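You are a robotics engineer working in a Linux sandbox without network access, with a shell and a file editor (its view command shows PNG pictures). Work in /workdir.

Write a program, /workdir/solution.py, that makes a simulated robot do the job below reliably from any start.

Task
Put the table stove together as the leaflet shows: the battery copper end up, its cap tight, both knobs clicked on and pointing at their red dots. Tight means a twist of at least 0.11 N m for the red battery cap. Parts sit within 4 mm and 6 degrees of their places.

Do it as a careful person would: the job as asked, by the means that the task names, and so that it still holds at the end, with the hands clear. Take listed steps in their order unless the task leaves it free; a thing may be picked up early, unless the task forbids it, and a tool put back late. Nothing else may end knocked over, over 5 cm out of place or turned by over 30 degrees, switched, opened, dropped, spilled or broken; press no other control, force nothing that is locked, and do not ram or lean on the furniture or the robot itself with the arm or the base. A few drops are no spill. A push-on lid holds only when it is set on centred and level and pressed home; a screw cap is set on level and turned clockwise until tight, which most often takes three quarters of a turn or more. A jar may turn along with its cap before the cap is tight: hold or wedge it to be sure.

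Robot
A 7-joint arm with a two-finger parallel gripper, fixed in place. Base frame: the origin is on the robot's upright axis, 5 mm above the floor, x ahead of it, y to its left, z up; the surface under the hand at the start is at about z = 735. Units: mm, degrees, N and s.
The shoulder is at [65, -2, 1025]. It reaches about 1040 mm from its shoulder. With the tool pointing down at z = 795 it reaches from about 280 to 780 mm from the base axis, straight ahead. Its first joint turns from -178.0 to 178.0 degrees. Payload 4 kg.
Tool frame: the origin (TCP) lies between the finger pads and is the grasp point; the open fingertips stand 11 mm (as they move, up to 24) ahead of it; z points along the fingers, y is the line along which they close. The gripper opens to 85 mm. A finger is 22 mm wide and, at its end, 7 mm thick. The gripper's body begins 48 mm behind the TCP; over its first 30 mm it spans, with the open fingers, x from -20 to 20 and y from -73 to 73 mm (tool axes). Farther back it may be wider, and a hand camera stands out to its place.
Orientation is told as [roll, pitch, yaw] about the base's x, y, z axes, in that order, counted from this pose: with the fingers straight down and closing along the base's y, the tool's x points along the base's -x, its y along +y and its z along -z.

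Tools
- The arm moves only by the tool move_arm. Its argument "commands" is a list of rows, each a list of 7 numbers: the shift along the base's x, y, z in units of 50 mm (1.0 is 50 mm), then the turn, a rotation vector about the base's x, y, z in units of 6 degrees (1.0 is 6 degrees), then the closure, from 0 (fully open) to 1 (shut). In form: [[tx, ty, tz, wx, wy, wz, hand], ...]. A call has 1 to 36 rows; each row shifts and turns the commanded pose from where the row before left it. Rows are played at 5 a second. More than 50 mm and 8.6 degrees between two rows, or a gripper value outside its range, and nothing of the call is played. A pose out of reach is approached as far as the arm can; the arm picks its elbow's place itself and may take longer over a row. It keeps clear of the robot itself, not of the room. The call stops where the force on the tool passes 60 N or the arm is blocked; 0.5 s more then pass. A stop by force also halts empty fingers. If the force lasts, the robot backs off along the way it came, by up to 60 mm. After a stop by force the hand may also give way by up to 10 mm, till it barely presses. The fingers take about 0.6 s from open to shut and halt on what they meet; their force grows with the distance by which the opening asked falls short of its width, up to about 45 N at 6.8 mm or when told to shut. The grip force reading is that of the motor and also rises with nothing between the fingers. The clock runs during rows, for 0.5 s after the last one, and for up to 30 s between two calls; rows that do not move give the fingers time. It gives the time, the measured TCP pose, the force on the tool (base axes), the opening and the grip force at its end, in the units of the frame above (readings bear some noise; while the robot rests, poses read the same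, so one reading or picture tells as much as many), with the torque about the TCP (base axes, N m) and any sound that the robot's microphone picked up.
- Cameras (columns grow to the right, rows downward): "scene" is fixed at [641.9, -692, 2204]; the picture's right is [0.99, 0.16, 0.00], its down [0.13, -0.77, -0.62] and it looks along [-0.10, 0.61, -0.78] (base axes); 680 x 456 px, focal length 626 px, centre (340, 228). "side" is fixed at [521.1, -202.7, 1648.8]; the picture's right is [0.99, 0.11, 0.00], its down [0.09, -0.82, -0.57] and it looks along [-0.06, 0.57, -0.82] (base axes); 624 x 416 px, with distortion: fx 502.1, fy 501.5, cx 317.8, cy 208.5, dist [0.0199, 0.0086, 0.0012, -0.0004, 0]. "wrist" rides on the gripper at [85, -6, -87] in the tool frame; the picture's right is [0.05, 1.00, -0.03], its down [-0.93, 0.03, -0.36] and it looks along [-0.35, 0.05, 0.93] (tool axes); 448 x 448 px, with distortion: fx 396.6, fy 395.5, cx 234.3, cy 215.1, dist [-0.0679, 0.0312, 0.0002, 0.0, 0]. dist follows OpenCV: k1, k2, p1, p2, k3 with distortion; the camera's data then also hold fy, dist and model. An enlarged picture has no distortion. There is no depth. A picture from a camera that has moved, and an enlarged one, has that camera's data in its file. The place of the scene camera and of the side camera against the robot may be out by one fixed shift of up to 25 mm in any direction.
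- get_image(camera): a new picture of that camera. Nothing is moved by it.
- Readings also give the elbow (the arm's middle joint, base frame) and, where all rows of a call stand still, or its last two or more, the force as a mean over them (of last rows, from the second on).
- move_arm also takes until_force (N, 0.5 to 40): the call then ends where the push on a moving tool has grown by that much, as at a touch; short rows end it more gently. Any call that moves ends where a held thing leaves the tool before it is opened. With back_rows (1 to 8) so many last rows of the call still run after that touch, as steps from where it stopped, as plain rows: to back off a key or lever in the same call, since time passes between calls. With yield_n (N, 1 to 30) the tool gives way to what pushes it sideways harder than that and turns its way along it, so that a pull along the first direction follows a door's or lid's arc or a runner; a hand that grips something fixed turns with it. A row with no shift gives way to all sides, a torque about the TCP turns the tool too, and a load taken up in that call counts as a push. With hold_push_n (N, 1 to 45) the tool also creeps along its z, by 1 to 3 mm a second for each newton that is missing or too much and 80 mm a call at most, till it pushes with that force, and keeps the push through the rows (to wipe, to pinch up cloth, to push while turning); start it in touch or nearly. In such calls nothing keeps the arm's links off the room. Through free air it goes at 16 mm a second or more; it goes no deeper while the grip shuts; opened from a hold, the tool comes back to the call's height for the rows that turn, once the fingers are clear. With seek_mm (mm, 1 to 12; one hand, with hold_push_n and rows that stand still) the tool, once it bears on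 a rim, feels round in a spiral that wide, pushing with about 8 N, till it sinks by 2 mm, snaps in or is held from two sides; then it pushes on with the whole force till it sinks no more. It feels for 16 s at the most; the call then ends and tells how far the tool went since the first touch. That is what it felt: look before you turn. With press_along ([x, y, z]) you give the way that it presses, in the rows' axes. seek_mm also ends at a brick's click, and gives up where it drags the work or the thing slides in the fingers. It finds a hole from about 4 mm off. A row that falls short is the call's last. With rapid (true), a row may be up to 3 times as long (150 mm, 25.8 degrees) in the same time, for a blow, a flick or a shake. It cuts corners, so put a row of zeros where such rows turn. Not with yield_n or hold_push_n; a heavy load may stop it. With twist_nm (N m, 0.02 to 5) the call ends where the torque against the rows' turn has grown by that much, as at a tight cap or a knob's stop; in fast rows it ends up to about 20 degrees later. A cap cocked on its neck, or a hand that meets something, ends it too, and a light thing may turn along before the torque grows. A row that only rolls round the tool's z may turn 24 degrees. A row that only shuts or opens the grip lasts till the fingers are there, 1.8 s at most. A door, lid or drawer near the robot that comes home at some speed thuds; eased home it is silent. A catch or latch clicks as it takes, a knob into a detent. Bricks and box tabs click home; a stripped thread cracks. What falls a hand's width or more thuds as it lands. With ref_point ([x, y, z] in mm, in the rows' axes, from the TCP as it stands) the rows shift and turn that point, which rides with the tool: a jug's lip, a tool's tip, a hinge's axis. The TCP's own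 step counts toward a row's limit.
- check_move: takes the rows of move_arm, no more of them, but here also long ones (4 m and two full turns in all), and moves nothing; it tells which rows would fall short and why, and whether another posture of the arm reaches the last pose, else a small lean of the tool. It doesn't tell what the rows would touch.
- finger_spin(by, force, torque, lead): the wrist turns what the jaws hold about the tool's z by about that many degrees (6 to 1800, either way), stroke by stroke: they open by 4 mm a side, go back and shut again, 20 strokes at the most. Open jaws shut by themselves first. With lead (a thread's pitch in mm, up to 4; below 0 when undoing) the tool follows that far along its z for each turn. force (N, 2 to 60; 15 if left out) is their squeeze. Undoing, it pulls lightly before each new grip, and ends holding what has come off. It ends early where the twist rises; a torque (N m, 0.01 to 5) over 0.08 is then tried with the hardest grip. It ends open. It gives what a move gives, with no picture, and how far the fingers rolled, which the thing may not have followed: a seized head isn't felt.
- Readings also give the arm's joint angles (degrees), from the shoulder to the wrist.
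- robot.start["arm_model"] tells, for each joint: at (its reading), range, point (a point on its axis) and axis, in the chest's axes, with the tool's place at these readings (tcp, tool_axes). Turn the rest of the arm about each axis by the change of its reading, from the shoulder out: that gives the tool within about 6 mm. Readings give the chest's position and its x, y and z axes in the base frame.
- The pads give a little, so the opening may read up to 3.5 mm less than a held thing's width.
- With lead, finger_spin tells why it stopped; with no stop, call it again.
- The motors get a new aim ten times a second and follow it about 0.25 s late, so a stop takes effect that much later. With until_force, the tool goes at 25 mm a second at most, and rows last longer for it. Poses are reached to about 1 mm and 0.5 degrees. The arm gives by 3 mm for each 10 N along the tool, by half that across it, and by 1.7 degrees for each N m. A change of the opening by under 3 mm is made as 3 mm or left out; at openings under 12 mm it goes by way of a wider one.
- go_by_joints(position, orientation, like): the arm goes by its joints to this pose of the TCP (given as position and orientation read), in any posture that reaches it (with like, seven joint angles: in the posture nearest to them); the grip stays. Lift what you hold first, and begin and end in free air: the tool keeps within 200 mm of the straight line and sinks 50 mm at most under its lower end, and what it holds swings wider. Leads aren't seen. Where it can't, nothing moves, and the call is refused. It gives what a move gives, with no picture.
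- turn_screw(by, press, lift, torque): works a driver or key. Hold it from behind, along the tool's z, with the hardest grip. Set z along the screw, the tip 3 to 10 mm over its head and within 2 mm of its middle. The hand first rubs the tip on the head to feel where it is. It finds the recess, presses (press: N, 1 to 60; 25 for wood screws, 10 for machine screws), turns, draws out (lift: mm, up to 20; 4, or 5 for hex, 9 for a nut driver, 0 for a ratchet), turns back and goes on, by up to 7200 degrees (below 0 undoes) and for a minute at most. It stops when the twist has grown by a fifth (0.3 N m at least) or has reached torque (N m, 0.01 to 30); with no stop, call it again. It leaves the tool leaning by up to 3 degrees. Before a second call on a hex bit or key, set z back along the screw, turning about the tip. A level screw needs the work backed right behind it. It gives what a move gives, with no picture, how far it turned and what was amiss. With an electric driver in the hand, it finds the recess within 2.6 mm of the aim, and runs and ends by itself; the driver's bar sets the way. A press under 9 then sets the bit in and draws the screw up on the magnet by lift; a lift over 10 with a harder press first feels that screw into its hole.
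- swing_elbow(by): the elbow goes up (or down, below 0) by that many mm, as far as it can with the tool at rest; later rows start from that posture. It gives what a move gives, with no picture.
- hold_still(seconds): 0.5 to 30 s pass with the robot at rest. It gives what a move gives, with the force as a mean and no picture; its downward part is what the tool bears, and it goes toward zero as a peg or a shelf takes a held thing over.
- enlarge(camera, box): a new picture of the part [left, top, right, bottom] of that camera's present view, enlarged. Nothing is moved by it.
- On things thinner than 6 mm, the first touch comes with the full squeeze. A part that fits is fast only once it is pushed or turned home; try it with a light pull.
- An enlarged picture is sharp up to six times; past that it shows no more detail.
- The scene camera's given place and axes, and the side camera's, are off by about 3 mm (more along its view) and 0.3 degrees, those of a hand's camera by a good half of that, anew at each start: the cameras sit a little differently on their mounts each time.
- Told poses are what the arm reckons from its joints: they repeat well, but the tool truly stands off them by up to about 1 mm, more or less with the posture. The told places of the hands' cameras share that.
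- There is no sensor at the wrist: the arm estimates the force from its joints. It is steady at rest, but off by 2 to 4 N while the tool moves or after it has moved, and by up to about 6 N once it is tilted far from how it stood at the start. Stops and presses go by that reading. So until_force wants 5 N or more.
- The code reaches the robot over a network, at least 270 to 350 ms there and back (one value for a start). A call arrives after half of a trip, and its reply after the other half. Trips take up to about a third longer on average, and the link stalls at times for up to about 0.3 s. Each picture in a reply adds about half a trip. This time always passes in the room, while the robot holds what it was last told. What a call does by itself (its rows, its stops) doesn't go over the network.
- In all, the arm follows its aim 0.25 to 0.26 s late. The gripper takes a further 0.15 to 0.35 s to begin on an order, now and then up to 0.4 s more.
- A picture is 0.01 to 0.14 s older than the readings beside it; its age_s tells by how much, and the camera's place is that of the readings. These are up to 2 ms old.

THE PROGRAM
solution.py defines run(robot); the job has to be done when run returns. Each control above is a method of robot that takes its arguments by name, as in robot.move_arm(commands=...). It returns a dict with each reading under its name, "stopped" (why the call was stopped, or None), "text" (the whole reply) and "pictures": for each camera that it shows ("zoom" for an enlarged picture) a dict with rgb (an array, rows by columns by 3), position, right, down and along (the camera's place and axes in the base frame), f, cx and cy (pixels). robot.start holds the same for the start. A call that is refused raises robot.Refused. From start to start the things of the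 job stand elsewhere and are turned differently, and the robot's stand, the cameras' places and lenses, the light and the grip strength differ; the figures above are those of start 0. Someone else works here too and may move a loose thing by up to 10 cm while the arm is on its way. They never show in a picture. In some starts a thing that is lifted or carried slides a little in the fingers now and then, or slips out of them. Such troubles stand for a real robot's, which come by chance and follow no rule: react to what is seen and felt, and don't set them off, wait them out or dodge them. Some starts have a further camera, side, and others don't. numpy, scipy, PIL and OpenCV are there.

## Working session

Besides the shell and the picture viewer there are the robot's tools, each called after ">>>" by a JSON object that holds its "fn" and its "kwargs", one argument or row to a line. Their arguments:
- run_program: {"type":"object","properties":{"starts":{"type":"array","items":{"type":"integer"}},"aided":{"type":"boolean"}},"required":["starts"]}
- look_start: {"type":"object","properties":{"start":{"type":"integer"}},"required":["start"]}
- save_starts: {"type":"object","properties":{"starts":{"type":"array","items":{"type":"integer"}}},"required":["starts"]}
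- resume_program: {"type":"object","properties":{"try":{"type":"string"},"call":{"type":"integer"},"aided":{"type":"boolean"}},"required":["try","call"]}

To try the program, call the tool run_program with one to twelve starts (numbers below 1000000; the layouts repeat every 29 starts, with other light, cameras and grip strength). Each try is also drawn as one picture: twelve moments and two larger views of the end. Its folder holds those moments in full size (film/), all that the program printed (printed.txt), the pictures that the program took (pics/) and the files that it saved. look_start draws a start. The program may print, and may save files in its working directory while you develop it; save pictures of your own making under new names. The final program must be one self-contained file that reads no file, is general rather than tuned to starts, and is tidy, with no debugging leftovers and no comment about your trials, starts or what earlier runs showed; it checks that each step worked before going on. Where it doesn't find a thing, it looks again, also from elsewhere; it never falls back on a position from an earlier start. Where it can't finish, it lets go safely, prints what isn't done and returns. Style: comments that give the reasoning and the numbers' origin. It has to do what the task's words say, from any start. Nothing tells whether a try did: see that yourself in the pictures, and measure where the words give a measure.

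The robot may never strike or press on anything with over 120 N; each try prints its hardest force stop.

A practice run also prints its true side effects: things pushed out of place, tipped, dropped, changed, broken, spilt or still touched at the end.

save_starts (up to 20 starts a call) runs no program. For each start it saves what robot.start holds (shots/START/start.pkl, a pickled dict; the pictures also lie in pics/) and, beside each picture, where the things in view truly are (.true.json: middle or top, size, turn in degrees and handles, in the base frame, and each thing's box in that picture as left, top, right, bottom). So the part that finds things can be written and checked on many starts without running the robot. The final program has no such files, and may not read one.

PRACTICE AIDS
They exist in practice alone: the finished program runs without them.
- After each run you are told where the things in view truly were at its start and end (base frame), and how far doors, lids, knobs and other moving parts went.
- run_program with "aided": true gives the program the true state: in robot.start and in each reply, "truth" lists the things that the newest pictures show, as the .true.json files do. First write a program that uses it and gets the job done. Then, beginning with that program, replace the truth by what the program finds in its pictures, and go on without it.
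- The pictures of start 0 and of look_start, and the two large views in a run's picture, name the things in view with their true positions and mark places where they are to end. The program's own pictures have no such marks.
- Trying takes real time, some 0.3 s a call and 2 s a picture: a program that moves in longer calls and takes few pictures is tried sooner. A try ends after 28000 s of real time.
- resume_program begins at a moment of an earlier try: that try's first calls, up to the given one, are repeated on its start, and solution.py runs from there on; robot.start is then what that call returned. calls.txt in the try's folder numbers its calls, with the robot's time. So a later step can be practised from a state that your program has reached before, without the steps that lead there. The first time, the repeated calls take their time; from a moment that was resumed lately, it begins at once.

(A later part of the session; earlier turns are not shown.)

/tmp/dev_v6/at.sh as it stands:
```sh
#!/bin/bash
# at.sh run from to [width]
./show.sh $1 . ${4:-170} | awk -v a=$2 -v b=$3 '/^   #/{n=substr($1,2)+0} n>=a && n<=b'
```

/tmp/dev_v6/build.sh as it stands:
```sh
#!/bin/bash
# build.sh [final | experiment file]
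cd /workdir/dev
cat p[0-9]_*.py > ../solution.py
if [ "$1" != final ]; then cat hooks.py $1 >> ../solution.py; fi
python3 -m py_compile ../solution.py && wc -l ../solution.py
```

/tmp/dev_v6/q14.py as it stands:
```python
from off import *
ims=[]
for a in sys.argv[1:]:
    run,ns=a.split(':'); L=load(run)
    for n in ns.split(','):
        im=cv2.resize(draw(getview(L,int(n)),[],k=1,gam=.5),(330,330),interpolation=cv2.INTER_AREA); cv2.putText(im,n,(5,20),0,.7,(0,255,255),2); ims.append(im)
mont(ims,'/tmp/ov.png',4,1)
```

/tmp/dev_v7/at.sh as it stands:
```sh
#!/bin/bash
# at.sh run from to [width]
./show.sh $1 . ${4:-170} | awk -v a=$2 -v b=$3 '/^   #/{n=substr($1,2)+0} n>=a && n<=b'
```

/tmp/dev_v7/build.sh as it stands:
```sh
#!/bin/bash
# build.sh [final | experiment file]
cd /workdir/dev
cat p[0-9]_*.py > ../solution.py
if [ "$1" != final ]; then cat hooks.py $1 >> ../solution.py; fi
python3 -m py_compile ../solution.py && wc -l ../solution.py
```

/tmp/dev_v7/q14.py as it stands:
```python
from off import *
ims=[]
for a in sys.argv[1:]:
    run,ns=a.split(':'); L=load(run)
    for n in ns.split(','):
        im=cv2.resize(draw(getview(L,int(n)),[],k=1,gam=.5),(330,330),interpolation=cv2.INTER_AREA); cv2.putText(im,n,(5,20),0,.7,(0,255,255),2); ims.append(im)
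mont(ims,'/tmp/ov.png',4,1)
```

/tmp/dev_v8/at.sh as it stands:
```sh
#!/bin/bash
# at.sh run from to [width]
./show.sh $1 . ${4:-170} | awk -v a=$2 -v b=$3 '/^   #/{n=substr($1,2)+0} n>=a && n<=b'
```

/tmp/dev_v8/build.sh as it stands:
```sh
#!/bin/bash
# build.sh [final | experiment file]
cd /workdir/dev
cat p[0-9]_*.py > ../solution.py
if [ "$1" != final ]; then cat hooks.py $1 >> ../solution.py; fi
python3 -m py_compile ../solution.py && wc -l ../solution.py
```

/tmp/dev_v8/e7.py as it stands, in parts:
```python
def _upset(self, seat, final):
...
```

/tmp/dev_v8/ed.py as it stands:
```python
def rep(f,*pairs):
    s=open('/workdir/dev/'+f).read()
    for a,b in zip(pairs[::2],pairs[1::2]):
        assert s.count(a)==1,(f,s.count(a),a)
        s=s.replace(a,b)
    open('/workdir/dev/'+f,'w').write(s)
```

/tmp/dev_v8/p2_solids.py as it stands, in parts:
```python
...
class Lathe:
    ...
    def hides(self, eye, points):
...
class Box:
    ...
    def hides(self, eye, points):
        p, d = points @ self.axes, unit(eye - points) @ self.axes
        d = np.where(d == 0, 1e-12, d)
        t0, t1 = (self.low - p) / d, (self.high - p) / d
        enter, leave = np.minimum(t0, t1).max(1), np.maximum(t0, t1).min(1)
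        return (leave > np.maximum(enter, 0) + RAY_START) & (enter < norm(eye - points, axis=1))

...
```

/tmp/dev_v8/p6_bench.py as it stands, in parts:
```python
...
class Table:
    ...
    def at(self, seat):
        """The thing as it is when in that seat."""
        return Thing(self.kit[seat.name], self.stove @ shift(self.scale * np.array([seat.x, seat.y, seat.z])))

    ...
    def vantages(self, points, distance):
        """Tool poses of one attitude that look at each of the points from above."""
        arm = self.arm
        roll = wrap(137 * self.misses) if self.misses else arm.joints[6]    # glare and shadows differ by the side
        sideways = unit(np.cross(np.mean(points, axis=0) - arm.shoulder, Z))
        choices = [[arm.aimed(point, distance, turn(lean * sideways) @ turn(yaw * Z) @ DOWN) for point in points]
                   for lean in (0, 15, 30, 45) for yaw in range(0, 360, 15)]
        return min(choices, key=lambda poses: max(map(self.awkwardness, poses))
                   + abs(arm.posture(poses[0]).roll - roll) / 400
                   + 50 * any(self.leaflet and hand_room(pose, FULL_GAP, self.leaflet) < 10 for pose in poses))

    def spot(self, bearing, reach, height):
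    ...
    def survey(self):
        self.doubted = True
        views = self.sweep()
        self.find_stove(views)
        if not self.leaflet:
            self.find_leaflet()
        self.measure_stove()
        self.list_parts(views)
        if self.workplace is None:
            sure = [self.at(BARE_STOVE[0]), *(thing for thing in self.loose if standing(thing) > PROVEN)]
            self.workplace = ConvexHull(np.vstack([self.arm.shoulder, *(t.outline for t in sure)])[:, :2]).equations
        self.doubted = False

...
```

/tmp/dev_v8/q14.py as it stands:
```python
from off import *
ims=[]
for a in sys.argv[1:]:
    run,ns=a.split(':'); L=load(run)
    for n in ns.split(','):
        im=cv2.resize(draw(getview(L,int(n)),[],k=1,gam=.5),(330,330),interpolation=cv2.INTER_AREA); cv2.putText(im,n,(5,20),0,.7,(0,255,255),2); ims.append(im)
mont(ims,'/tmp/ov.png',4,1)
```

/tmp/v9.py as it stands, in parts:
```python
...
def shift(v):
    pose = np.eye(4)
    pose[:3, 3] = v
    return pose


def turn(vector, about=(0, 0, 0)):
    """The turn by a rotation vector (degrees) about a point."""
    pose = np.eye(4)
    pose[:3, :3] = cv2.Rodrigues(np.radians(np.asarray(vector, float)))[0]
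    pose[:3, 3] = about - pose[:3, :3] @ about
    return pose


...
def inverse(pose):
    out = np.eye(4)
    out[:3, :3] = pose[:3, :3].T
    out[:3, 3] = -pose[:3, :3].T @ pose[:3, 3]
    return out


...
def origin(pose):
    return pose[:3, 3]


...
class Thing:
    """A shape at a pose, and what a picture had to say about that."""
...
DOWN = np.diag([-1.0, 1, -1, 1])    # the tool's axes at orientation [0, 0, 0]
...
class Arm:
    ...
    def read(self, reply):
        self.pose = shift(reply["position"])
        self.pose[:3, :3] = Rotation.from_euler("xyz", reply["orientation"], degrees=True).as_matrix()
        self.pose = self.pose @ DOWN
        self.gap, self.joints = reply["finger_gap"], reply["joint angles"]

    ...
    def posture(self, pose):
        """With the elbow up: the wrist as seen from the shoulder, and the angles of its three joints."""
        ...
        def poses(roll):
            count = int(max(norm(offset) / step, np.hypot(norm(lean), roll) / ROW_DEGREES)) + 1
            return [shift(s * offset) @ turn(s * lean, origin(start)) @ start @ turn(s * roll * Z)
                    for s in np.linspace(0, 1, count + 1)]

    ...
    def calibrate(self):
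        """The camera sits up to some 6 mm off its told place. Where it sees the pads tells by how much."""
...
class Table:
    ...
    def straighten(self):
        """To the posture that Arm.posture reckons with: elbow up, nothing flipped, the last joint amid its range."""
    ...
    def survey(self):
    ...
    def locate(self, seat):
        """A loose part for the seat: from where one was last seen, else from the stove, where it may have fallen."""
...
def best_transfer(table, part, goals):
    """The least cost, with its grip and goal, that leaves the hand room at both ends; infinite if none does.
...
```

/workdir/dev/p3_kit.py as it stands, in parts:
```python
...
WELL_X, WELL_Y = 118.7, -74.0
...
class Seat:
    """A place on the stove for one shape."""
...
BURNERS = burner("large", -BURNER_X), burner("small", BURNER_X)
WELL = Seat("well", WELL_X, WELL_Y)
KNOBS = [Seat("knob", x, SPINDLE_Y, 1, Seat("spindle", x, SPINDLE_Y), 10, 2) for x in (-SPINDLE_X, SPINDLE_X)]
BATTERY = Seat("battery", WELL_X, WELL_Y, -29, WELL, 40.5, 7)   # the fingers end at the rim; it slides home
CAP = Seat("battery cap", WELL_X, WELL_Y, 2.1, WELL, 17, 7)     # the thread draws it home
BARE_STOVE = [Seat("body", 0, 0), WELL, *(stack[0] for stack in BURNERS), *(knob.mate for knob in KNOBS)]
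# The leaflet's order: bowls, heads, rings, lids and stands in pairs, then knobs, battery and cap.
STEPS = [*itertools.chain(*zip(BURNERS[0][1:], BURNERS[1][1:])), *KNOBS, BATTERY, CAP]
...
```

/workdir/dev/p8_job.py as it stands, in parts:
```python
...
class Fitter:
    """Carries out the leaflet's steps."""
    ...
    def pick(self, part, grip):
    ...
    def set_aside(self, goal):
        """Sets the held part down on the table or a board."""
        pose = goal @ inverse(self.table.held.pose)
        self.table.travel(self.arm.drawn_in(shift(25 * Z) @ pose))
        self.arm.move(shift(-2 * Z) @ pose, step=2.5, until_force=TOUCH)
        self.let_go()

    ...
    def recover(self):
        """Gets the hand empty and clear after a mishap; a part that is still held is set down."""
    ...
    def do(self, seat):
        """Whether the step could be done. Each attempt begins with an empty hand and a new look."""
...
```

```bash
cd /workdir/dev; ./at.sh 044_start339 61 76 200; ./at.sh 044_start339 127 150 200; python3 q14.py 044_start339:10,11,12,13
```

```text
   #62 714.3 n4  p[384.6 296.4 909.5] o[0.0 0.0 -75.2] F[1.0 1.2 0.8] T[-0.33 0.16 -0.03] g85.3/0.1 j[-7 54 59]  
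   #63 715.4 n1  p[384.6 296.5 909.3] o[0.0 0.0 -75.2] F[1.0 1.2 0.7] T[-0.33 0.15 -0.01] g85.3/0.0 j[-7 54 59]  
  v10 inspect battery cap q0.34 s1.00 c0.0 at[410.8 268.3 751.5] tilt 94.5 d[ 0.7 -3.2  1.1] [-2.3  2.8  1.2] err[-2.2 -0.7 -6.5] truetilt 90
  v10 inspect battery cap q0.33 s1.00 c0.0 at[407.4 268.5 747. ] tilt 101.2 d[-8.6 -3.1 -3.4] [-6.9  7.7 -1.6] err[ -5.6  -0.5 -11. ] truetilt 90
  v10 inspect battery cap q0.30 s1.00 c0.0 at[408.5 272.1 743.6] tilt 93.9 d[-4.6 -4.6 -6.8] [-1.4  2.8 10.5] err[ -4.5   3.1 -14.4] truetilt 90
  v10 inspect battery cap q0.37 s1.00 c0.0 at[407.2 270.2 743.7] tilt 104.1 d[ 0.1 -6.5 -6.7] [-9.   9.7  9.6] err[ -5.8   1.2 -14.3] truetilt 90
  v10 inspect battery cap q0.35 s1.00 c0.0 at[407.  268.6 747.8] tilt 102.8 d[ 2.9 -2.9 -2.6] [-8.   8.8 -2.1] err[ -6.   -0.4 -10.2] truetilt 90
  v10 inspect battery cap q0.37 s1.00 c0.1 at[410.1 267.7 751.4] tilt 98.3 d[3.1 1.4 1. ] [-4.6  5.8 -0.7] err[-2.9 -1.3 -6.6] truetilt 90
  v10 inspect battery cap q0.38 s1.00 c0.0 at[412.1 269.1 756.5] tilt 91.9 d[-1.   2.8  6.2] [-0.6  0.8 -0.4] err[-0.9  0.1 -1.5] truetilt 90
  v11 measure_part battery cap q0.93 s0.45 c0.8 at[412.4 269.6 757.3] tilt 90.1 d[0.3 0.5 0.8] [ 1.2 -1.4 -0.3] err[-0.6  0.6 -0.7] truetilt 90
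   #66 719.9 n10  p[278.8 549.0 958.8] o[-0.1 0.3 -59.9] F[0.6 1.6 2.5] T[-0.34 -0.06 -0.05] g85.3/0.1 j[-11  78  48]  
   #67 721.0 n1  p[278.9 548.8 958.9] o[0.0 0.3 -59.9] F[0.8 1.7 2.4] T[-0.35 -0.03 -0.05] g85.3/0.0 j[-11  78  48]  
   #69 724.1 n7  p[402.1 463.7 958.7] o[0.1 -0.2 -75.0] F[1.2 0.6 1.6] T[-0.26 0.14 0.0] g85.3/0.0 j[-8 76 48]  
   #70 725.2 n1  p[401.8 463.9 958.8] o[0.1 -0.2 -75.0] F[1.1 0.6 1.5] T[-0.26 0.11 0.0] g85.3/0.0 j[-8 76 48]  
battery cap: the battery cap wasn't found
   #72 730.0 n16  p[567.4 94.9 1247.6] o[-11.3 28.3 -169.5] F[0.8 -0.4 0.5] T[-0.17 0.09 0.08] g85.3/0.0 j[18 79 15]  
   #128 785.2 n5  p[379.0 253.5 909.0] o[-0.1 0.4 -0.2] F[0.7 -0.6 1.3] T[0.05 0.06 -0.02] g85.3/0.0 j[-14  52 135]  
   #129 786.3 n1  p[379.1 253.6 908.8] o[-0.1 0.4 -0.2] F[0.8 -0.7 1.4] T[0.05 0.1 -0.03] g85.3/0.1 j[-14  52 135]  
  v22 inspect battery cap q0.55 s1.00 c0.7 at[413.3 270.  755.5] tilt 89.3 d[ 3.3 -1.6  4.7] [ 1.1 -1.3 -0. ] err[ 0.3  1.  -2.5] truetilt 90
  v22 inspect battery cap q0.55 s1.00 c0.7 at[413.9 270.  754.6] tilt 90.2 d[-2.2 -1.5  3.8] [ 0.5 -0.6  0.1] err[ 0.9  1.  -3.4] truetilt 90
  v22 inspect battery cap q0.56 s1.00 c0.7 at[413.8 270.  754.7] tilt 90.2 d[ 0.7 -6.7  3.9] [ 0.5 -0.6  0.2] err[ 0.8  1.  -3.3] truetilt 90
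  v22 inspect battery cap q0.49 s1.00 c0.1 at[405.2 275.1 750.4] tilt 71.7 d[-1.8 -1.6 -0.3] [ 12.6 -14.5   2.4] err[-7.8  6.1 -7.6] truetilt 90
  v22 inspect battery cap q0.31 s1.00 c0.3 at[406.9 265.  755.2] tilt 85.7 d[ 2.8 -6.6  4.4] [ 3.3 -4.1 -6.3] err[-6.1 -4.  -2.8] truetilt 90
  v22 inspect battery cap q0.32 s1.00 c0.3 at[407.8 264.9 753.5] tilt 85.9 d[ 0.7 -1.5  2.7] [ 3.3 -3.9 -6.3] err[-5.2 -4.1 -4.5] truetilt 90
  v22 inspect battery cap q0.55 s1.00 c0.7 at[413.8 270.  754.8] tilt 90.2 d[0.7 3.6 4. ] [ 0.5 -0.6  0.1] err[ 0.8  1.  -3.2] truetilt 90
  v22 search battery cap q0.39 s1.00 c0.8 at[412.7 269.3 756.9] tilt 19.1  err[-0.3  0.3 -1.1] truetilt 90
  v22 search battery cap q0.49 s1.00 c1.0 at[417.5 269.3 749.4] tilt 92.3  err[ 4.5  0.3 -8.6] truetilt 90
  v23 measure_part battery cap q0.36 s0.86 c1.0 at[417.  271.1 748.1] tilt 82.3 d[-0.5  1.8 -1.3] [7.4 6.7 0.9] err[ 4.   2.1 -9.9] truetilt 90
  v23 search battery cap q0.36 s0.83 c1.0 at[411.6 270.1 757.5] tilt 25.3  err[-1.4  1.1 -0.5] truetilt 90
  v23 search battery cap q0.79 s0.86 c1.0 at[412.2 269.6 757.8] tilt 90.0  err[-0.8  0.6 -0.2] truetilt 90
> plan  #131
  plan 3.0s ('cost 10.12' 'width 21.0' 'lean pick 7 drop 0' array([-11.4 -20.1  10.5]))
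   #132 794.6 n11  p[413.4 267.5 825.2] o[-0.2 -6.7 -49.2] F[2.6 -0.2 2.3] T[-0.04 0.39 0.02] g33.6/0.1 j[ 3 41 84]  
  v24 pick battery cap q0.88 s0.38 c1.0 at[412.8 269.  757.1] tilt 90.0 d[ 0.6 -0.6 -0.7] [ 0.  -0.1  0.1] err[-0.2 -0.  -0.9] truetilt 90
   #134 798.2 n3 UF p[417.7 263.8 778.8] o[0.4 -6.6 -49.3] F[-0.2 -0.1 1.1] T[-0.02 -0.09 0.21] g33.6/0.1 j[ 3 33 83]  
   #135 799.7 n1  p[417.7 263.8 778.8] o[0.4 -6.6 -49.3] F[-0.1 -0.3 1.1] T[-0.02 -0.07 0.23] g20.9/41.1 j[ 3 33 83]  
   #136 801.4 n1 {'until_force': 14.0} p[418.7 264.6 798.7] o[0.4 -6.5 -49.3] F[-0.3 -0.4 1.3] T[-0.02 -0.18 -0.09] g20.9/40.7 j[ 4 36 85]  
> set_aside  #136
   #137 805.7 n17  p[679.3 206.0 811.3] o[0.3 -0.1 -83.8] F[-0.4 -0.3 0.5] T[-0.03 0.16 -0.09] g20.9/40.9 j[ 7 67 81]  
   #138 809.0 n12 UF p[679.7 206.5 789.2] o[-0.1 -0.1 -84.1] F[-0.8 0.5 1.5] T[-0.13 0.07 0.21] g20.9/40.5 j[ 6 66 81] STOP12
   #139 810.7 n1  p[679.8 206.6 789.2] o[-0.1 -0.1 -84.1] F[-0.2 0.7 0.9] T[-0.17 0.07 0.19] g32.8/0.0 j[ 6 66 81]  
   #140 812.2 n3  p[679.5 206.8 834.0] o[-0.1 -0.1 -84.1] F[1.2 0.8 0.4] T[-0.11 0.23 -0.06] g32.8/0.1 j[ 6 71 80]  
   #141 815.1 n10  p[687.2 251.2 927.5] o[0.2 0.2 -135.0] F[1.0 1.1 -0.1] T[-0.09 0.08 -0.13] g32.8/0.0 j[15 89 28]  
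   #142 817.0 n1  p[687.2 251.1 927.7] o[0.2 0.2 -134.9] F[0.9 1.0 -0.2] T[-0.07 0.03 -0.14] g85.3/0.0 j[15 89 28]  
  v25 inspect battery cap q0.61 s1.00 c1.0 at[676.7 214.7 761. ] tilt 90.0 d[-2.  -1.3 -7.1] [ 0.  -0.1  2.6] err[-1.3 -1.3 -6. ] truetilt 90
  v25 search battery cap q0.38 s1.00 c1.0 at[676.9 213.9 758.8] tilt 27.7  err[-1.1 -2.1 -8.2] truetilt 90
  v26 measure_part battery cap q0.74 s1.00 c1.0 at[677.7 216.5 765.3] tilt 90.1 d[1.1 1.8 4.3] [-0.   0.1 -0.4] err[-0.3  0.5 -1.7] truetilt 90
  v26 search battery cap q0.22 s1.00 c1.0 at[675.5 215.4 761. ] tilt 26.1  err[-2.5 -0.6 -6. ] truetilt 90
  v26 search battery cap q0.74 s1.00 c1.0 at[677.7 216.5 765.3] tilt 90.1  err[-0.3  0.5 -1.7] truetilt 90
> plan  #144
  plan 1.8s ('cost 1.94' 'width 29.3' 'lean pick 8 drop 41' array([-18.8   0.   12.5]))
   #145 825.6 n21  p[683.9 221.8 828.9] o[-4.8 5.8 7.8] F[2.4 0.2 1.3] T[-0.07 0.2 0.06] g41.5/0.0 j[ -5  87 165]  
  v27 pick battery cap q0.80 s1.00 c1.0 at[678.  217.2 766.3] tilt 90.2 d[0.3 0.7 1. ] [-0.   0.  -0.2] err[ 0.   1.2 -0.7] truetilt 90
   #147 829.1 n3 UF p[680.0 219.1 784.9] o[-4.8 6.3 7.3] F[2.1 1.0 0.5] T[-0.19 0.12 0.15] g41.5/0.1 j[ -5  82 164]  
   #148 830.7 n1  p[679.9 219.2 784.9] o[-4.8 6.3 7.3] F[2.1 0.9 0.5] T[-0.19 0.12 0.15] g28.7/40.9 j[ -5  82 164]  
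   #149 832.4 n1 {'until_force': 14.0} p[680.4 219.0 804.4] o[-4.8 6.3 7.3] F[1.6 0.2 -1.2] T[-0.09 0.09 -0.19] g28.7/40.5 j[ -5  84 164]  
> set_aside  #149
   #150 836.1 n14  p[672.9 227.4 807.9] o[0.1 -40.2 -60.2] F[3.0 -0.5 2.1] T[0.15 0.22 -0.31] g28.7/41.0 j[29 65 77]  
```

View /tmp/ov.png

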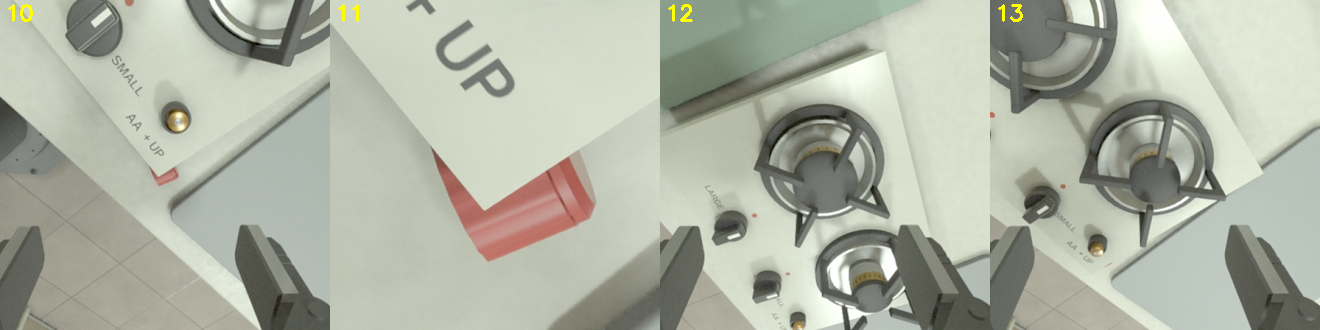

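```bash
cd /workdir/dev && export OMP_NUM_THREADS=1 OPENBLAS_NUM_THREADS=1 && python3 - <<'EOF'
from ed import rep
rep('p6_bench.py',
'''        """Tool poses of one attitude that look at each of the points from above."""
        arm = self.arm
''','''        """Tool poses of one attitude that look at each of the points from above, and not across the stove's edge."""
        arm, around = self.arm, points[0] + Z + 10 * np.array([X, Y, -X, -Y])
''',
'''                   + abs(arm.posture(poses[0]).roll - roll) / 400
''','''                   + abs(arm.posture(poses[0]).roll - roll) / 400
                   + 4 * self.at(BODY).hides(origin(poses[0] @ arm.mount), around).mean()
''',
'self.at(BARE_STOVE[0])','self.at(BODY)')
rep('p3_kit.py',
'''BARE_STOVE = [Seat("body", 0, 0), WELL,''','''BARE_STOVE = [BODY, WELL,''',
'''WELL = Seat("well", WELL_X, WELL_Y)
''','''BODY, WELL = Seat("body", 0, 0), Seat("well", WELL_X, WELL_Y)
''')
EOF
sed -n 100,116p p2_solids.py; sed -n 158,200p p2_solids.py; cat p4_vision.py
```

```text
    def corners(self):
        return self._grid(1, [])

    def hides(self, eye, points):
        p, d = points @ self.axes, unit(eye - points) @ self.axes
        d = np.where(d == 0, 1e-12, d)
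        t0, t1 = (self.low - p) / d, (self.high - p) / d
        enter, leave = np.minimum(t0, t1).max(1), np.maximum(t0, t1).min(1)
        return (leave > np.maximum(enter, 0) + RAY_START) & (enter < norm(eye - points, axis=1))

    def distance(self, points):
        p = points @ self.axes
        beyond = np.maximum(self.low - p, p - self.high)
        return norm(np.maximum(beyond, 0), axis=-1) + np.minimum(beyond.max(-1), 0)


class Thing:
    """A shape at a pose, and what a picture had to say about that."""

    shape: Shape
    pose: np.ndarray
    quality: float = 0.0    # how well its edges matched
    seen: float = 1.0       # how much of it was in view
    coloured: float = 1.0   # how well its colours matched
    points: int = 0         # how many edge points were compared
    weakest: float = 0.0    # how well the edges matched in the direction where they did so least

    @property
    def middle(self):
        return apply(self.pose, self.shape.middle)

    @property
    def outline(self):
        return apply(self.pose, self.shape.outline)

    @property
    def foot(self):
        return self.outline[:, 2].min()

    def moved(self, motion):
        return replace(self, pose=motion @ self.pose)

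    def hides(self, eye, points):
        hidden = norm(np.cross(unit(points - eye), self.middle - eye), axis=1) < self.shape.extent + 2
        if hidden.any():
            back = inverse(self.pose)
            hidden[hidden] = self.shape.hides(apply(back, eye), apply(back, points[hidden]))
        return hidden

    def distance(self, points, far=25.0):
        """From each point to the surface, negative inside; anything beyond far counts as far."""
        result = np.full(len(points), far)
        near = norm(points - self.middle, axis=1) < self.shape.extent + far
        if near.any():
            local = apply(inverse(self.pose), points[near])
            result[near] = np.min([s.distance(local) for s in self.shape.solids], axis=0)
        return np.minimum(result, far)


# ---------------------------------------------------------------- seeing
# Things are found by sliding their projected edges and colours over a picture,
# and measured by fitting those edges to the picture's own.

BINS = 8            # edge directions told apart in a search
DIRECTIONS = np.arange(BINS) * np.pi / BINS
SEARCH_GRAIN = 0.8  # mm per pixel in a search: 16 pixels across the battery, the thinnest part
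CELL = 32           # one projection serves this many pixels each way before perspective spoils it


def camera_pose(picture):
    u, _, vt = np.linalg.svd(np.column_stack([picture["right"], picture["down"], picture["along"]]))
    pose = shift(picture["position"])
    pose[:3, :3] = u @ vt
    return pose


def joined(tiles):
    """One picture from overlapping enlargements that were taken from the same pose."""
    f = tiles[0]["f"]
    lefts = np.array([(-tile["cx"] / tile["f"], -tile["cy"] / tile["f"]) for tile in tiles]) * f
    corners = lefts - lefts.min(0)
    size = (corners.max(0) + len(tiles[0]["rgb"])).astype(int)
    rgb = np.zeros((size[1], size[0], 3), np.uint8)
    for tile, corner in zip(tiles, corners):
        zoom = f / tile["f"]
        placing = np.c_[zoom * np.eye(2), corner + (zoom - 1) / 2]
        cv2.warpAffine(tile["rgb"], placing, tuple(size), rgb, cv2.INTER_LINEAR, cv2.BORDER_TRANSPARENT)
    return {**tiles[-1], "rgb": rgb, "f": f, "cx": -lefts[:, 0].min(), "cy": -lefts[:, 1].min()}


def colour_classes(rgb):
    """Degrees of DARK, BRASS, RED and GREY. Ratios of channels outlast shadows and colour casts."""
    r, g, b = np.moveaxis(rgb.astype(np.float32), -1, 0)
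    brightest = np.maximum(np.maximum(r, g), b)
    red = ramp((r - g - 0.8 * np.maximum(g - b, 0)) / (r + 8), 0.15, 0.28)
    brass = ramp((np.minimum(r, g) - b) / (g + 8), 0.22, 0.38) * (1 - red)
    plain = 1 - np.maximum(red, brass)
    return np.stack([ramp(brightest, 125, 90) * plain, brass, red, ramp(brightest, 35, 65) * plain])


@functools.lru_cache(maxsize=1)
def gradients(view):
    """The picture's slopes per channel, and the least slope that stands out of its grain."""
    smooth = cv2.GaussianBlur(view.rgb.astype(np.float32), (0, 0), 0.9)
    gx, gy = cv2.Sobel(smooth, -1, 1, 0) / 8, cv2.Sobel(smooth, -1, 0, 1) / 8
    return gx, gy, max(0.8, 1.5 * float(np.median(np.sqrt((gx ** 2 + gy ** 2).sum(-1)))))


class View:
    """An undistorted picture with its camera's pose; hand is what of the robot may be in it."""

    def __init__(self, rgb, pose, f, centre, hand):
        self.rgb, self.pose, self.f, self.centre, self.hand = rgb, pose, f, np.asarray(centre), hand
        self.eye = origin(pose)
        self.size = np.array(rgb.shape[1::-1])
        self._reduced = {}

    def project(self, points):
        local = (points - self.eye) @ self.pose[:3, :3]
        return local[..., :2] / np.maximum(local[..., 2:], 1) * self.f + self.centre

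    def depth(self, point):
        return (point - self.eye) @ axis_of(self.pose)

    def ray(self, pixels):
        flat = (np.asarray(pixels) - self.centre) / self.f
        return unit(flat @ self.pose[:3, :2].T + axis_of(self.pose))

    def on_level(self, pixel, z):
        ray = self.ray(pixel)
        return self.eye + ray * (z - self.eye[2]) / min(ray[2], -0.2)

    def shows(self, points, blockers=()):
        pixels = self.project(points)
        shown = ((pixels > 2) & (pixels < self.size - 3)).all(1)
        for thing in (*self.hand, *blockers):
            shown &= ~thing.hides(self.eye, points)
        return shown

    def colours_at(self, points):
        column, row = np.clip(np.round(self.project(points)), 0, self.size - 1).astype(int).T
        return self.rgb[row, column]

    def reduced(self, depth):
        """This view at the search's grain for things that far away."""
        factor = round(depth / self.f / SEARCH_GRAIN * 25 + 0.5) / 25
        if factor > 0.9:
            return self
        if factor not in self._reduced:
            rgb = cv2.resize(self.rgb, None, fx=factor, fy=factor, interpolation=cv2.INTER_AREA)
            self._reduced[factor] = View(rgb, self.pose, self.f * factor, (self.centre + 0.5) * factor - 0.5, self.hand)
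        return self._reduced[factor]

    def evidence(self):
        """For each edge direction, then each colour: every CELL-wide window of its map, by centre pixel."""
        gx, gy, grain = gradients(self)
        xx, yy, xy = ((a * b).sum(-1) for a, b in ((gx, gx), (gy, gy), (gx, gy)))
        slope = np.sqrt(xx + yy)
        # Only ridges count, so that a strong edge is no broader than a faint one.
        strength = ramp(slope, grain, 3 * grain) * (slope > 0.7 * cv2.dilate(slope, np.ones((3, 3))))
        doubled = np.arctan2(2 * xy, xx - yy)
        maps = (strength * ramp(np.cos(doubled - 2 * direction), 0.5, 0.9) for direction in DIRECTIONS)
        maps = (cv2.GaussianBlur(cv2.dilate(m, np.ones((3, 3))), (0, 0), 0.8) for m in maps)
        maps = [(255 * m).astype(np.uint8) for m in itertools.chain(maps, colour_classes(self.rgb))]
        maps = np.pad(maps, ((0, 0), (3 * CELL, 3 * CELL), (3 * CELL, 3 * CELL)))
        return sliding_window_view(maps, (2 * CELL, 2 * CELL), (1, 2))[..., ::2, ::2]

    def support(self, layers, pixels):
        """The mean evidence for features at these pixels, for every second shift up to CELL each way."""
        column, row = np.clip(np.round(pixels) + 2 * CELL, 0, self.size + 4 * CELL).astype(int).T
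        return self.evidence[layers, row, column].sum(0, dtype=np.uint16) / (255 * max(len(pixels), 1))

    def edges_across(self, pixels, normals, reach, keep=7):
        """The picture's edges that cross each normal squarely: offsets in pixels, and strengths."""
        steps = np.arange(-int(reach) - 4, int(reach) + 5)
        tangents = normals[:, ::-1] * [1, -1]
        lines = [(pixels + aside * tangents)[:, None] + steps[:, None] * normals[:, None] for aside in (-1.5, 0, 1.5)]
        *slopes, grain = gradients(self)
        gx, gy = (sum(cv2.remap(g, line.astype(np.float32), None, cv2.INTER_CUBIC) for line in lines) / 3
                  for g in slopes)
        across, along = (norm(gx * d[:, None, :1] + gy * d[:, None, 1:], axis=2) for d in (normals, tangents))
        before, here, after = across[:, :-2], across[:, 1:-1], across[:, 2:]
        offsets = steps[1:-1] + np.clip((before - after) / np.minimum(2 * (before + after - 2 * here), -1e-6), -1, 1)
        strengths = ((here > before) & (here >= after)) * ramp(along[:, 1:-1] / (here + 1e-6), 0.55, 0.3)
        strengths *= 0.8 * ramp(here, 0.8 * grain, 2 * grain) + 0.2 * ramp(here, grain, 8 * grain)
        best = np.argsort(-strengths / (1 + abs(offsets) / len(steps)), axis=1)[:, :keep]
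        return np.take_along_axis(offsets, best, 1), np.take_along_axis(strengths, best, 1)


def edge_equations(view, thing, blockers, reach):
    """How each shown edge point moves across its edge as the thing shifts and turns, and the
    picture's edges near it; lengths in mm at the thing's distance. Also the share that shows."""
    step = np.clip(thing.shape.extent / 14, 0.5, 3.0)
    points, tangents = thing.shape.edges(apply(inverse(thing.pose), view.eye), step)
    points, tangents = apply(thing.pose, points), tangents @ thing.pose[:3, :3].T
    shown = view.shows(points, blockers)
    if shown.sum() < 12:
        return None
    points, tangents = points[shown], tangents[shown]
    pixels = view.project(points)
    normals = unit(view.project(points + 0.01 * tangents) - pixels)[:, ::-1] * [1, -1]
    per_mm = view.f / view.depth(thing.middle)
    shifts = np.stack([((view.project(points + 0.01 * d) - pixels) * normals).sum(1) for d in (X, Y, Z)], 1)
    shifts /= 0.01 * per_mm
    offsets, strengths = view.edges_across(pixels, normals, reach * per_mm)
    slopes = np.c_[shifts, np.radians(np.cross(points - thing.middle, shifts))]
    return slopes, offsets / per_mm, strengths, shown.mean()


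def fit(view, thing, mm, degrees, blockers=(), frame=np.eye(4)):
    """The thing, moved by about mm and degrees (numbers, or one per axis of the frame) onto its edges.

    Chamfers and shadows put like edges a millimetre apart, so each round tries
    many starting points at once in the linearised problem and keeps the best."""
    spread = np.r_[np.broadcast_to(mm, 3), np.broadcast_to(degrees, 3)].astype(float)
    axes = np.kron(np.eye(2), frame[:3, :3])
    prior = axes @ np.diag(spread ** -2) @ axes.T
    sharp = 0.1 + 0.6 * view.depth(thing.middle) / view.f
    doubt = min(3.0, spread[:3].max() + np.radians(spread[3:].max()) * thing.shape.extent / 3)
    random, moved = np.random.default_rng(0), np.zeros(6)
    for scatter, starts in ((doubt, 32), (doubt / 2, 24), (0.6, 24), (0.3, 8), (0, 1)):
        equations = edge_equations(view, thing, blockers, 2.5 * scatter + 3 * sharp)
        if equations is None:
            return Thing(thing.shape, thing.pose, 0.0, 0.0)
        slopes, offsets, strengths, seen = equations
        count = len(slopes)
        # Starts are drawn so that each moves the edges by about scatter, within the prior.
        stiffness = np.linalg.cholesky(4 * slopes.T @ slopes / count / (scatter + 1e-3) ** 2 + prior)
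        guesses = random.standard_normal((starts, 6)) @ np.linalg.inv(stiffness)
        guesses[0] = 0
        for width in np.geomspace(sharp + scatter / 2, sharp, 6):
            misses = offsets - (guesses @ slopes.T)[..., None]
            votes = strengths * np.maximum(1 - (misses / (2.5 * width)) ** 2, 0) ** 2
            chosen = votes.argmax(2)[..., None]
            votes, misses = (np.take_along_axis(a, chosen, 2)[..., 0] for a in (votes, misses))
            # Neighbouring points err together: a whole outline counts as some 100 measurements.
            weighted = (votes * 100 * seen / count / width ** 2)[:, None] * slopes.T
            pull = weighted @ misses[..., None] - ((moved + guesses) @ prior)[..., None]
            guesses = guesses + np.linalg.solve(weighted @ slopes + prior, pull)[..., 0]
        best = np.argmax(votes.mean(1) - 0.004 * (((moved + guesses) @ axes / spread) ** 2).sum(1))
        thing = thing.moved(shift(guesses[best, :3]) @ turn(guesses[best, 3:], thing.middle))
        moved += guesses[best]
    facing = (slopes[:, :3] @ view.pose[:3, :2] @ np.array([np.cos(DIRECTIONS), np.sin(DIRECTIONS)])) ** 4
    weakest = (votes[best] @ facing / facing.sum(0)).min()
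    return Thing(thing.shape, thing.pose, votes[best].mean(), seen, colour_match(view, thing, blockers), count, weakest)


def refind(view, thing, mm, degrees, blockers=()):
    """Like fit, but a poor match is also tried from 6 mm to every side."""
    best = fit(view, thing, mm, degrees, blockers)
    if best.quality > 0.55:
        return best
    starts = [thing.moved(shift(turn(side * Z)[:3, 0] * 6)) for side in range(0, 360, 60)]
    return max([best, *(fit(view, start, mm, degrees, blockers) for start in starts)],
               key=lambda found: found.quality * ramp(found.seen, 0, 0.4))


def colour_match(view, thing, blockers):
    spots = apply(thing.pose, thing.shape.spots)
    shown = view.shows(spots, (thing, *blockers))
    if not shown.any():
        return 1.0
    classes = colour_classes(view.colours_at(spots[shown]))
    if thing.shape.name == "drip bowl" or 60 < tilt_of(thing.pose) < 120:   # such steel may mirror the dark room
        classes[GREY] = np.maximum(classes[GREY], 0.7 * classes[DARK])
    return float(ramp(classes[thing.shape.colours[shown], np.arange(shown.sum())].mean(), 0.3, 0.85))


def attitudes(shape, tilts):
    """Orientations at these tilts, so dense that no edge is more than about 3 mm from the nearest."""
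    pitch = np.clip(np.degrees(6 / shape.extent), 6, 20)
    spins = np.arange(0, shape.period or 1, pitch)
    result = []
    for tilt in tilts:
        sides = max(1, int(round(360 * np.sin(np.radians(tilt)) / max(pitch, 12))))
        for side in np.radians(np.arange(sides) * 360 / sides):
            result += [turn(tilt * np.array([np.cos(side), np.sin(side), 0])) @ turn(Z * s) for s in spins]
    return result


def proposals(view, shape, level, tilts):
    """Rough poses of the shape resting at that height, the likeliest first. Level ones have a head start."""
    small = view.reduced(view.depth(view.on_level(view.size / 2, level)))
    cells = [np.array(c) for c in itertools.product(*(range(CELL, n + CELL - 8, 2 * CELL) for n in small.size))]
    found = []
    for number, attitude in enumerate(attitudes(shape, tilts)):
        sample = Thing(shape, attitude @ shift(-shape.middle))
        z, worthwhile = level - sample.foot, []
        for cell in cells:
            pose = shift(small.on_level(cell, z)) @ sample.pose
            points, tangents, spots, colours = shape.aspect(apply(inverse(pose), small.eye))
            colour = small.support(BINS + colours, small.project(apply(pose, spots)))
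            if colour.max() < 0.2:
                continue
            pixels = small.project(apply(pose, points))
            dx, dy = (small.project(apply(pose, points + 0.1 * tangents)) - pixels).T
            doubled = (dy - 1j * dx) ** 2
            layers = np.round(np.angle(doubled) / (2 * np.pi) * BINS).astype(int) % BINS
            lengthwise = (doubled * doubled.sum().conjugate()).real > 0
            score = colour * np.sqrt(np.prod([small.support(layers[some], pixels[some])
                                              for some in (lengthwise, ~lengthwise)], axis=0))
            row, column = np.unravel_index(score.argmax(), score.shape)
            if score[row, column] > 0.06:
                worthwhile.append(cell)
            if score[row, column] > 0.25:
                place = small.on_level(cell + 2 * np.array([column, row]) - CELL, z)
                found.append(Thing(shape, shift(place) @ sample.pose, score[row, column]))
        # Where the first attitude finds next to nothing, no other will find the thing.
        if number == 0:
            cells = worthwhile
    return sorted(found, key=lambda thing: -thing.quality * (1.15 if thing.pose[2, 2] > 0.999 else 1))


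def search(view, shape, level, tilts, allowed=lambda thing: True, blockers=(), places=4):
    """Fitted poses at the likeliest places, the best first. Three attitudes are tried at each."""
    groups = []
    for rough in proposals(view, shape, level, tilts)[:3000]:
        group = next((g for g in groups if norm(g[0].middle - rough.middle) < shape.extent), None)
        if group is None and len(groups) < places and allowed(rough):
            groups.append([rough])
        elif group and len(group) < 3 and rough.quality > 0.8 * group[0].quality \
                and all(norm(rough.pose[:3, :3] - other.pose[:3, :3]) > 0.4 for other in group):
            group.append(rough)
    found = [max((fit(view, rough, (4, 4, 7), 10, blockers) for rough in group), key=standing) for group in groups]
    return sorted(filter(allowed, found), key=standing, reverse=True)


def printed_points(first, second):
    """Points in space where two views show the same detail of a print."""
    sift = cv2.SIFT_create(2000)
    (keys, looks), (other_keys, other_looks) = (sift.detectAndCompute(view.rgb, None) for view in (first, second))
    pairs = cv2.BFMatcher(cv2.NORM_L2, crossCheck=True).match(looks, other_looks)
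    a = first.ray([keys[pair.queryIdx].pt for pair in pairs])
    b = second.ray([other_keys[pair.trainIdx].pt for pair in pairs])
    across, base = np.cross(a, b), second.eye - first.eye
    length = (np.cross(base, b) * across).sum(1) / np.maximum((across ** 2).sum(1), 1e-12)
    meeting = (abs(unit(across) @ base) < 2) & (length > 200) & (length < 1200)
    return (first.eye + a * length[:, None])[meeting]


def ledge_beside(view, thing, height, others):
    """A slab of that height behind the plainest straight edge within a finger's room of the thing, or None."""
    reach = int(thing.shape.radius) + 25
    top = shift([*thing.middle[:2], thing.foot + height])
    ticks = np.arange(-reach, reach + 1)
    points = apply(top, np.stack(np.meshgrid(ticks, ticks, [0]), -1).reshape(-1, 3))
    ground = points + (points - view.eye) * height / (view.eye[2] - points[0, 2])
    free = cv2.erode(view.shows(ground, [thing, *others]).reshape(len(ticks), -1).astype(np.uint8), np.ones((5, 5)))
    plan = np.where(free[..., None], view.colours_at(points).reshape(*free.shape, 3), np.nan)
    best, ledge = 0.4, None
    for side in range(0, 360, 3):
        turning = cv2.getRotationMatrix2D((reach, reach), side, 1)
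        half = cv2.warpAffine(plan, turning, free.shape, borderValue=[np.nan] * 3)[:, reach:]
        # Less the slope on either side, so that soft shadows don't count; 12 grey levels are well over the grain.
        steps = np.clip((1.5 * (half[:, 4:-2] - half[:, 2:-4]) - 0.5 * (half[:, 6:] - half[:, :-6])) / 12, -1, 1)
        shares = abs(np.nansum(steps, 0) / (np.isfinite(steps).sum(0) + 10)).max(1)
        if shares.max() > best:
            slab = Box(GREY, (shares.argmax() + 3, -reach, -height), (2 * reach, reach, 0), side)
            best, ledge = shares.max(), Thing(Shape("ledge", [slab], 360), top)
    return ledge


def standing(thing):
    """Rank among rival fits. Any straight edge looks like a disc seen edge on, so edges of every direction
    have to match; a part of a thing proves less than the whole; and most things lie level."""
    edges = min(thing.quality, 1.3 * thing.weakest)
    return edges * thing.coloured * ramp(thing.seen, 0.1, 0.8) - 0.03 * ramp(tilt_of(thing.pose), 0, 30)


def explained(thing):
    """Rank among fits to one thing. A plain face fits a detailed one too, but explains fewer of its edges."""
    return thing.points * (standing(thing) - 0.4)


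def true_way_up(view, thing, blockers):
    """A lid's brim looks the same either way up. Only the faint edges of its plug tell that it is upside down."""
    if not thing.shape.name.endswith("lid"):
        return thing
    flipped = Thing(thing.shape, thing.pose @ turn(180 * X, 0.7 * thing.shape.height * Z))   # about the brim's middle
    return max(thing, fit(view, flipped, 2, 3, blockers), key=lambda found: found.points * (found.quality - 1 / 3))
```

```bash
cd /workdir/dev && python3 - <<'EOF'
s=open('e7.py').read().split('def experiment')[0]
s+='''
def _towall(self, seat, k):
    t=self.table; part=t.locate(seat); sh=part.shape
    def goals(grip):
        if abs(grip.tool[2,1])<.9: return
        for j,(x,y,n) in enumerate(((0,-113,-90),(153,-70,0),(-153,-70,180))):
            nv=turn(n*Z)[:3,0]
            for flip in (0,180):
              for lean in (-24,-12,0,12,24):
                pose=turn((n+flip)*Z)@turn(lean*Y)@DOWN@inverse(grip.tool)
                pose=shift(-Thing(sh,pose).middle)@pose
                pose=shift(-Thing(sh,pose).foot*Z)@pose
                yield t.stove@shift(np.array([x,y,-59.])*t.scale+nv*(sh.radius+1.5))@pose, 3*((j+k)%3)
    cost,grip,goal=best_transfer(t,part,goals)
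    print('TOWALL',seat.name,'cost %.1f'%cost, grip and origin(goal))
    if grip:
        self.pick(part,grip); self.set_aside(goal)
        t.loose[-1]=part

def experiment(robot):
    fitter = Fitter(robot); fitter.arm.calibrate(); fitter.table.straighten(); fitter.table.survey()
    k=int(robot.start['position'][0]*10)
    for seat in [STEPS[0],STEPS[1],STEPS[3],STEPS[5],KNOBS[0],BATTERY,CAP]:
        if 'bowl' not in seat.name:
            k+=1
            try:
                fitter.recover(); fitter.table.misses=0
                _upset(fitter, seat, 90); _towall(fitter, seat, k)
            except Trouble as e: print('UPSET failed', e)
        if not fitter.do(seat):
            print('FAILED', seat.name)
    print('ALL DONE')
'''
open('e12.py','w').write(s)
EOF
./build.sh e12.py
```

```text
1856 ../solution.py
```

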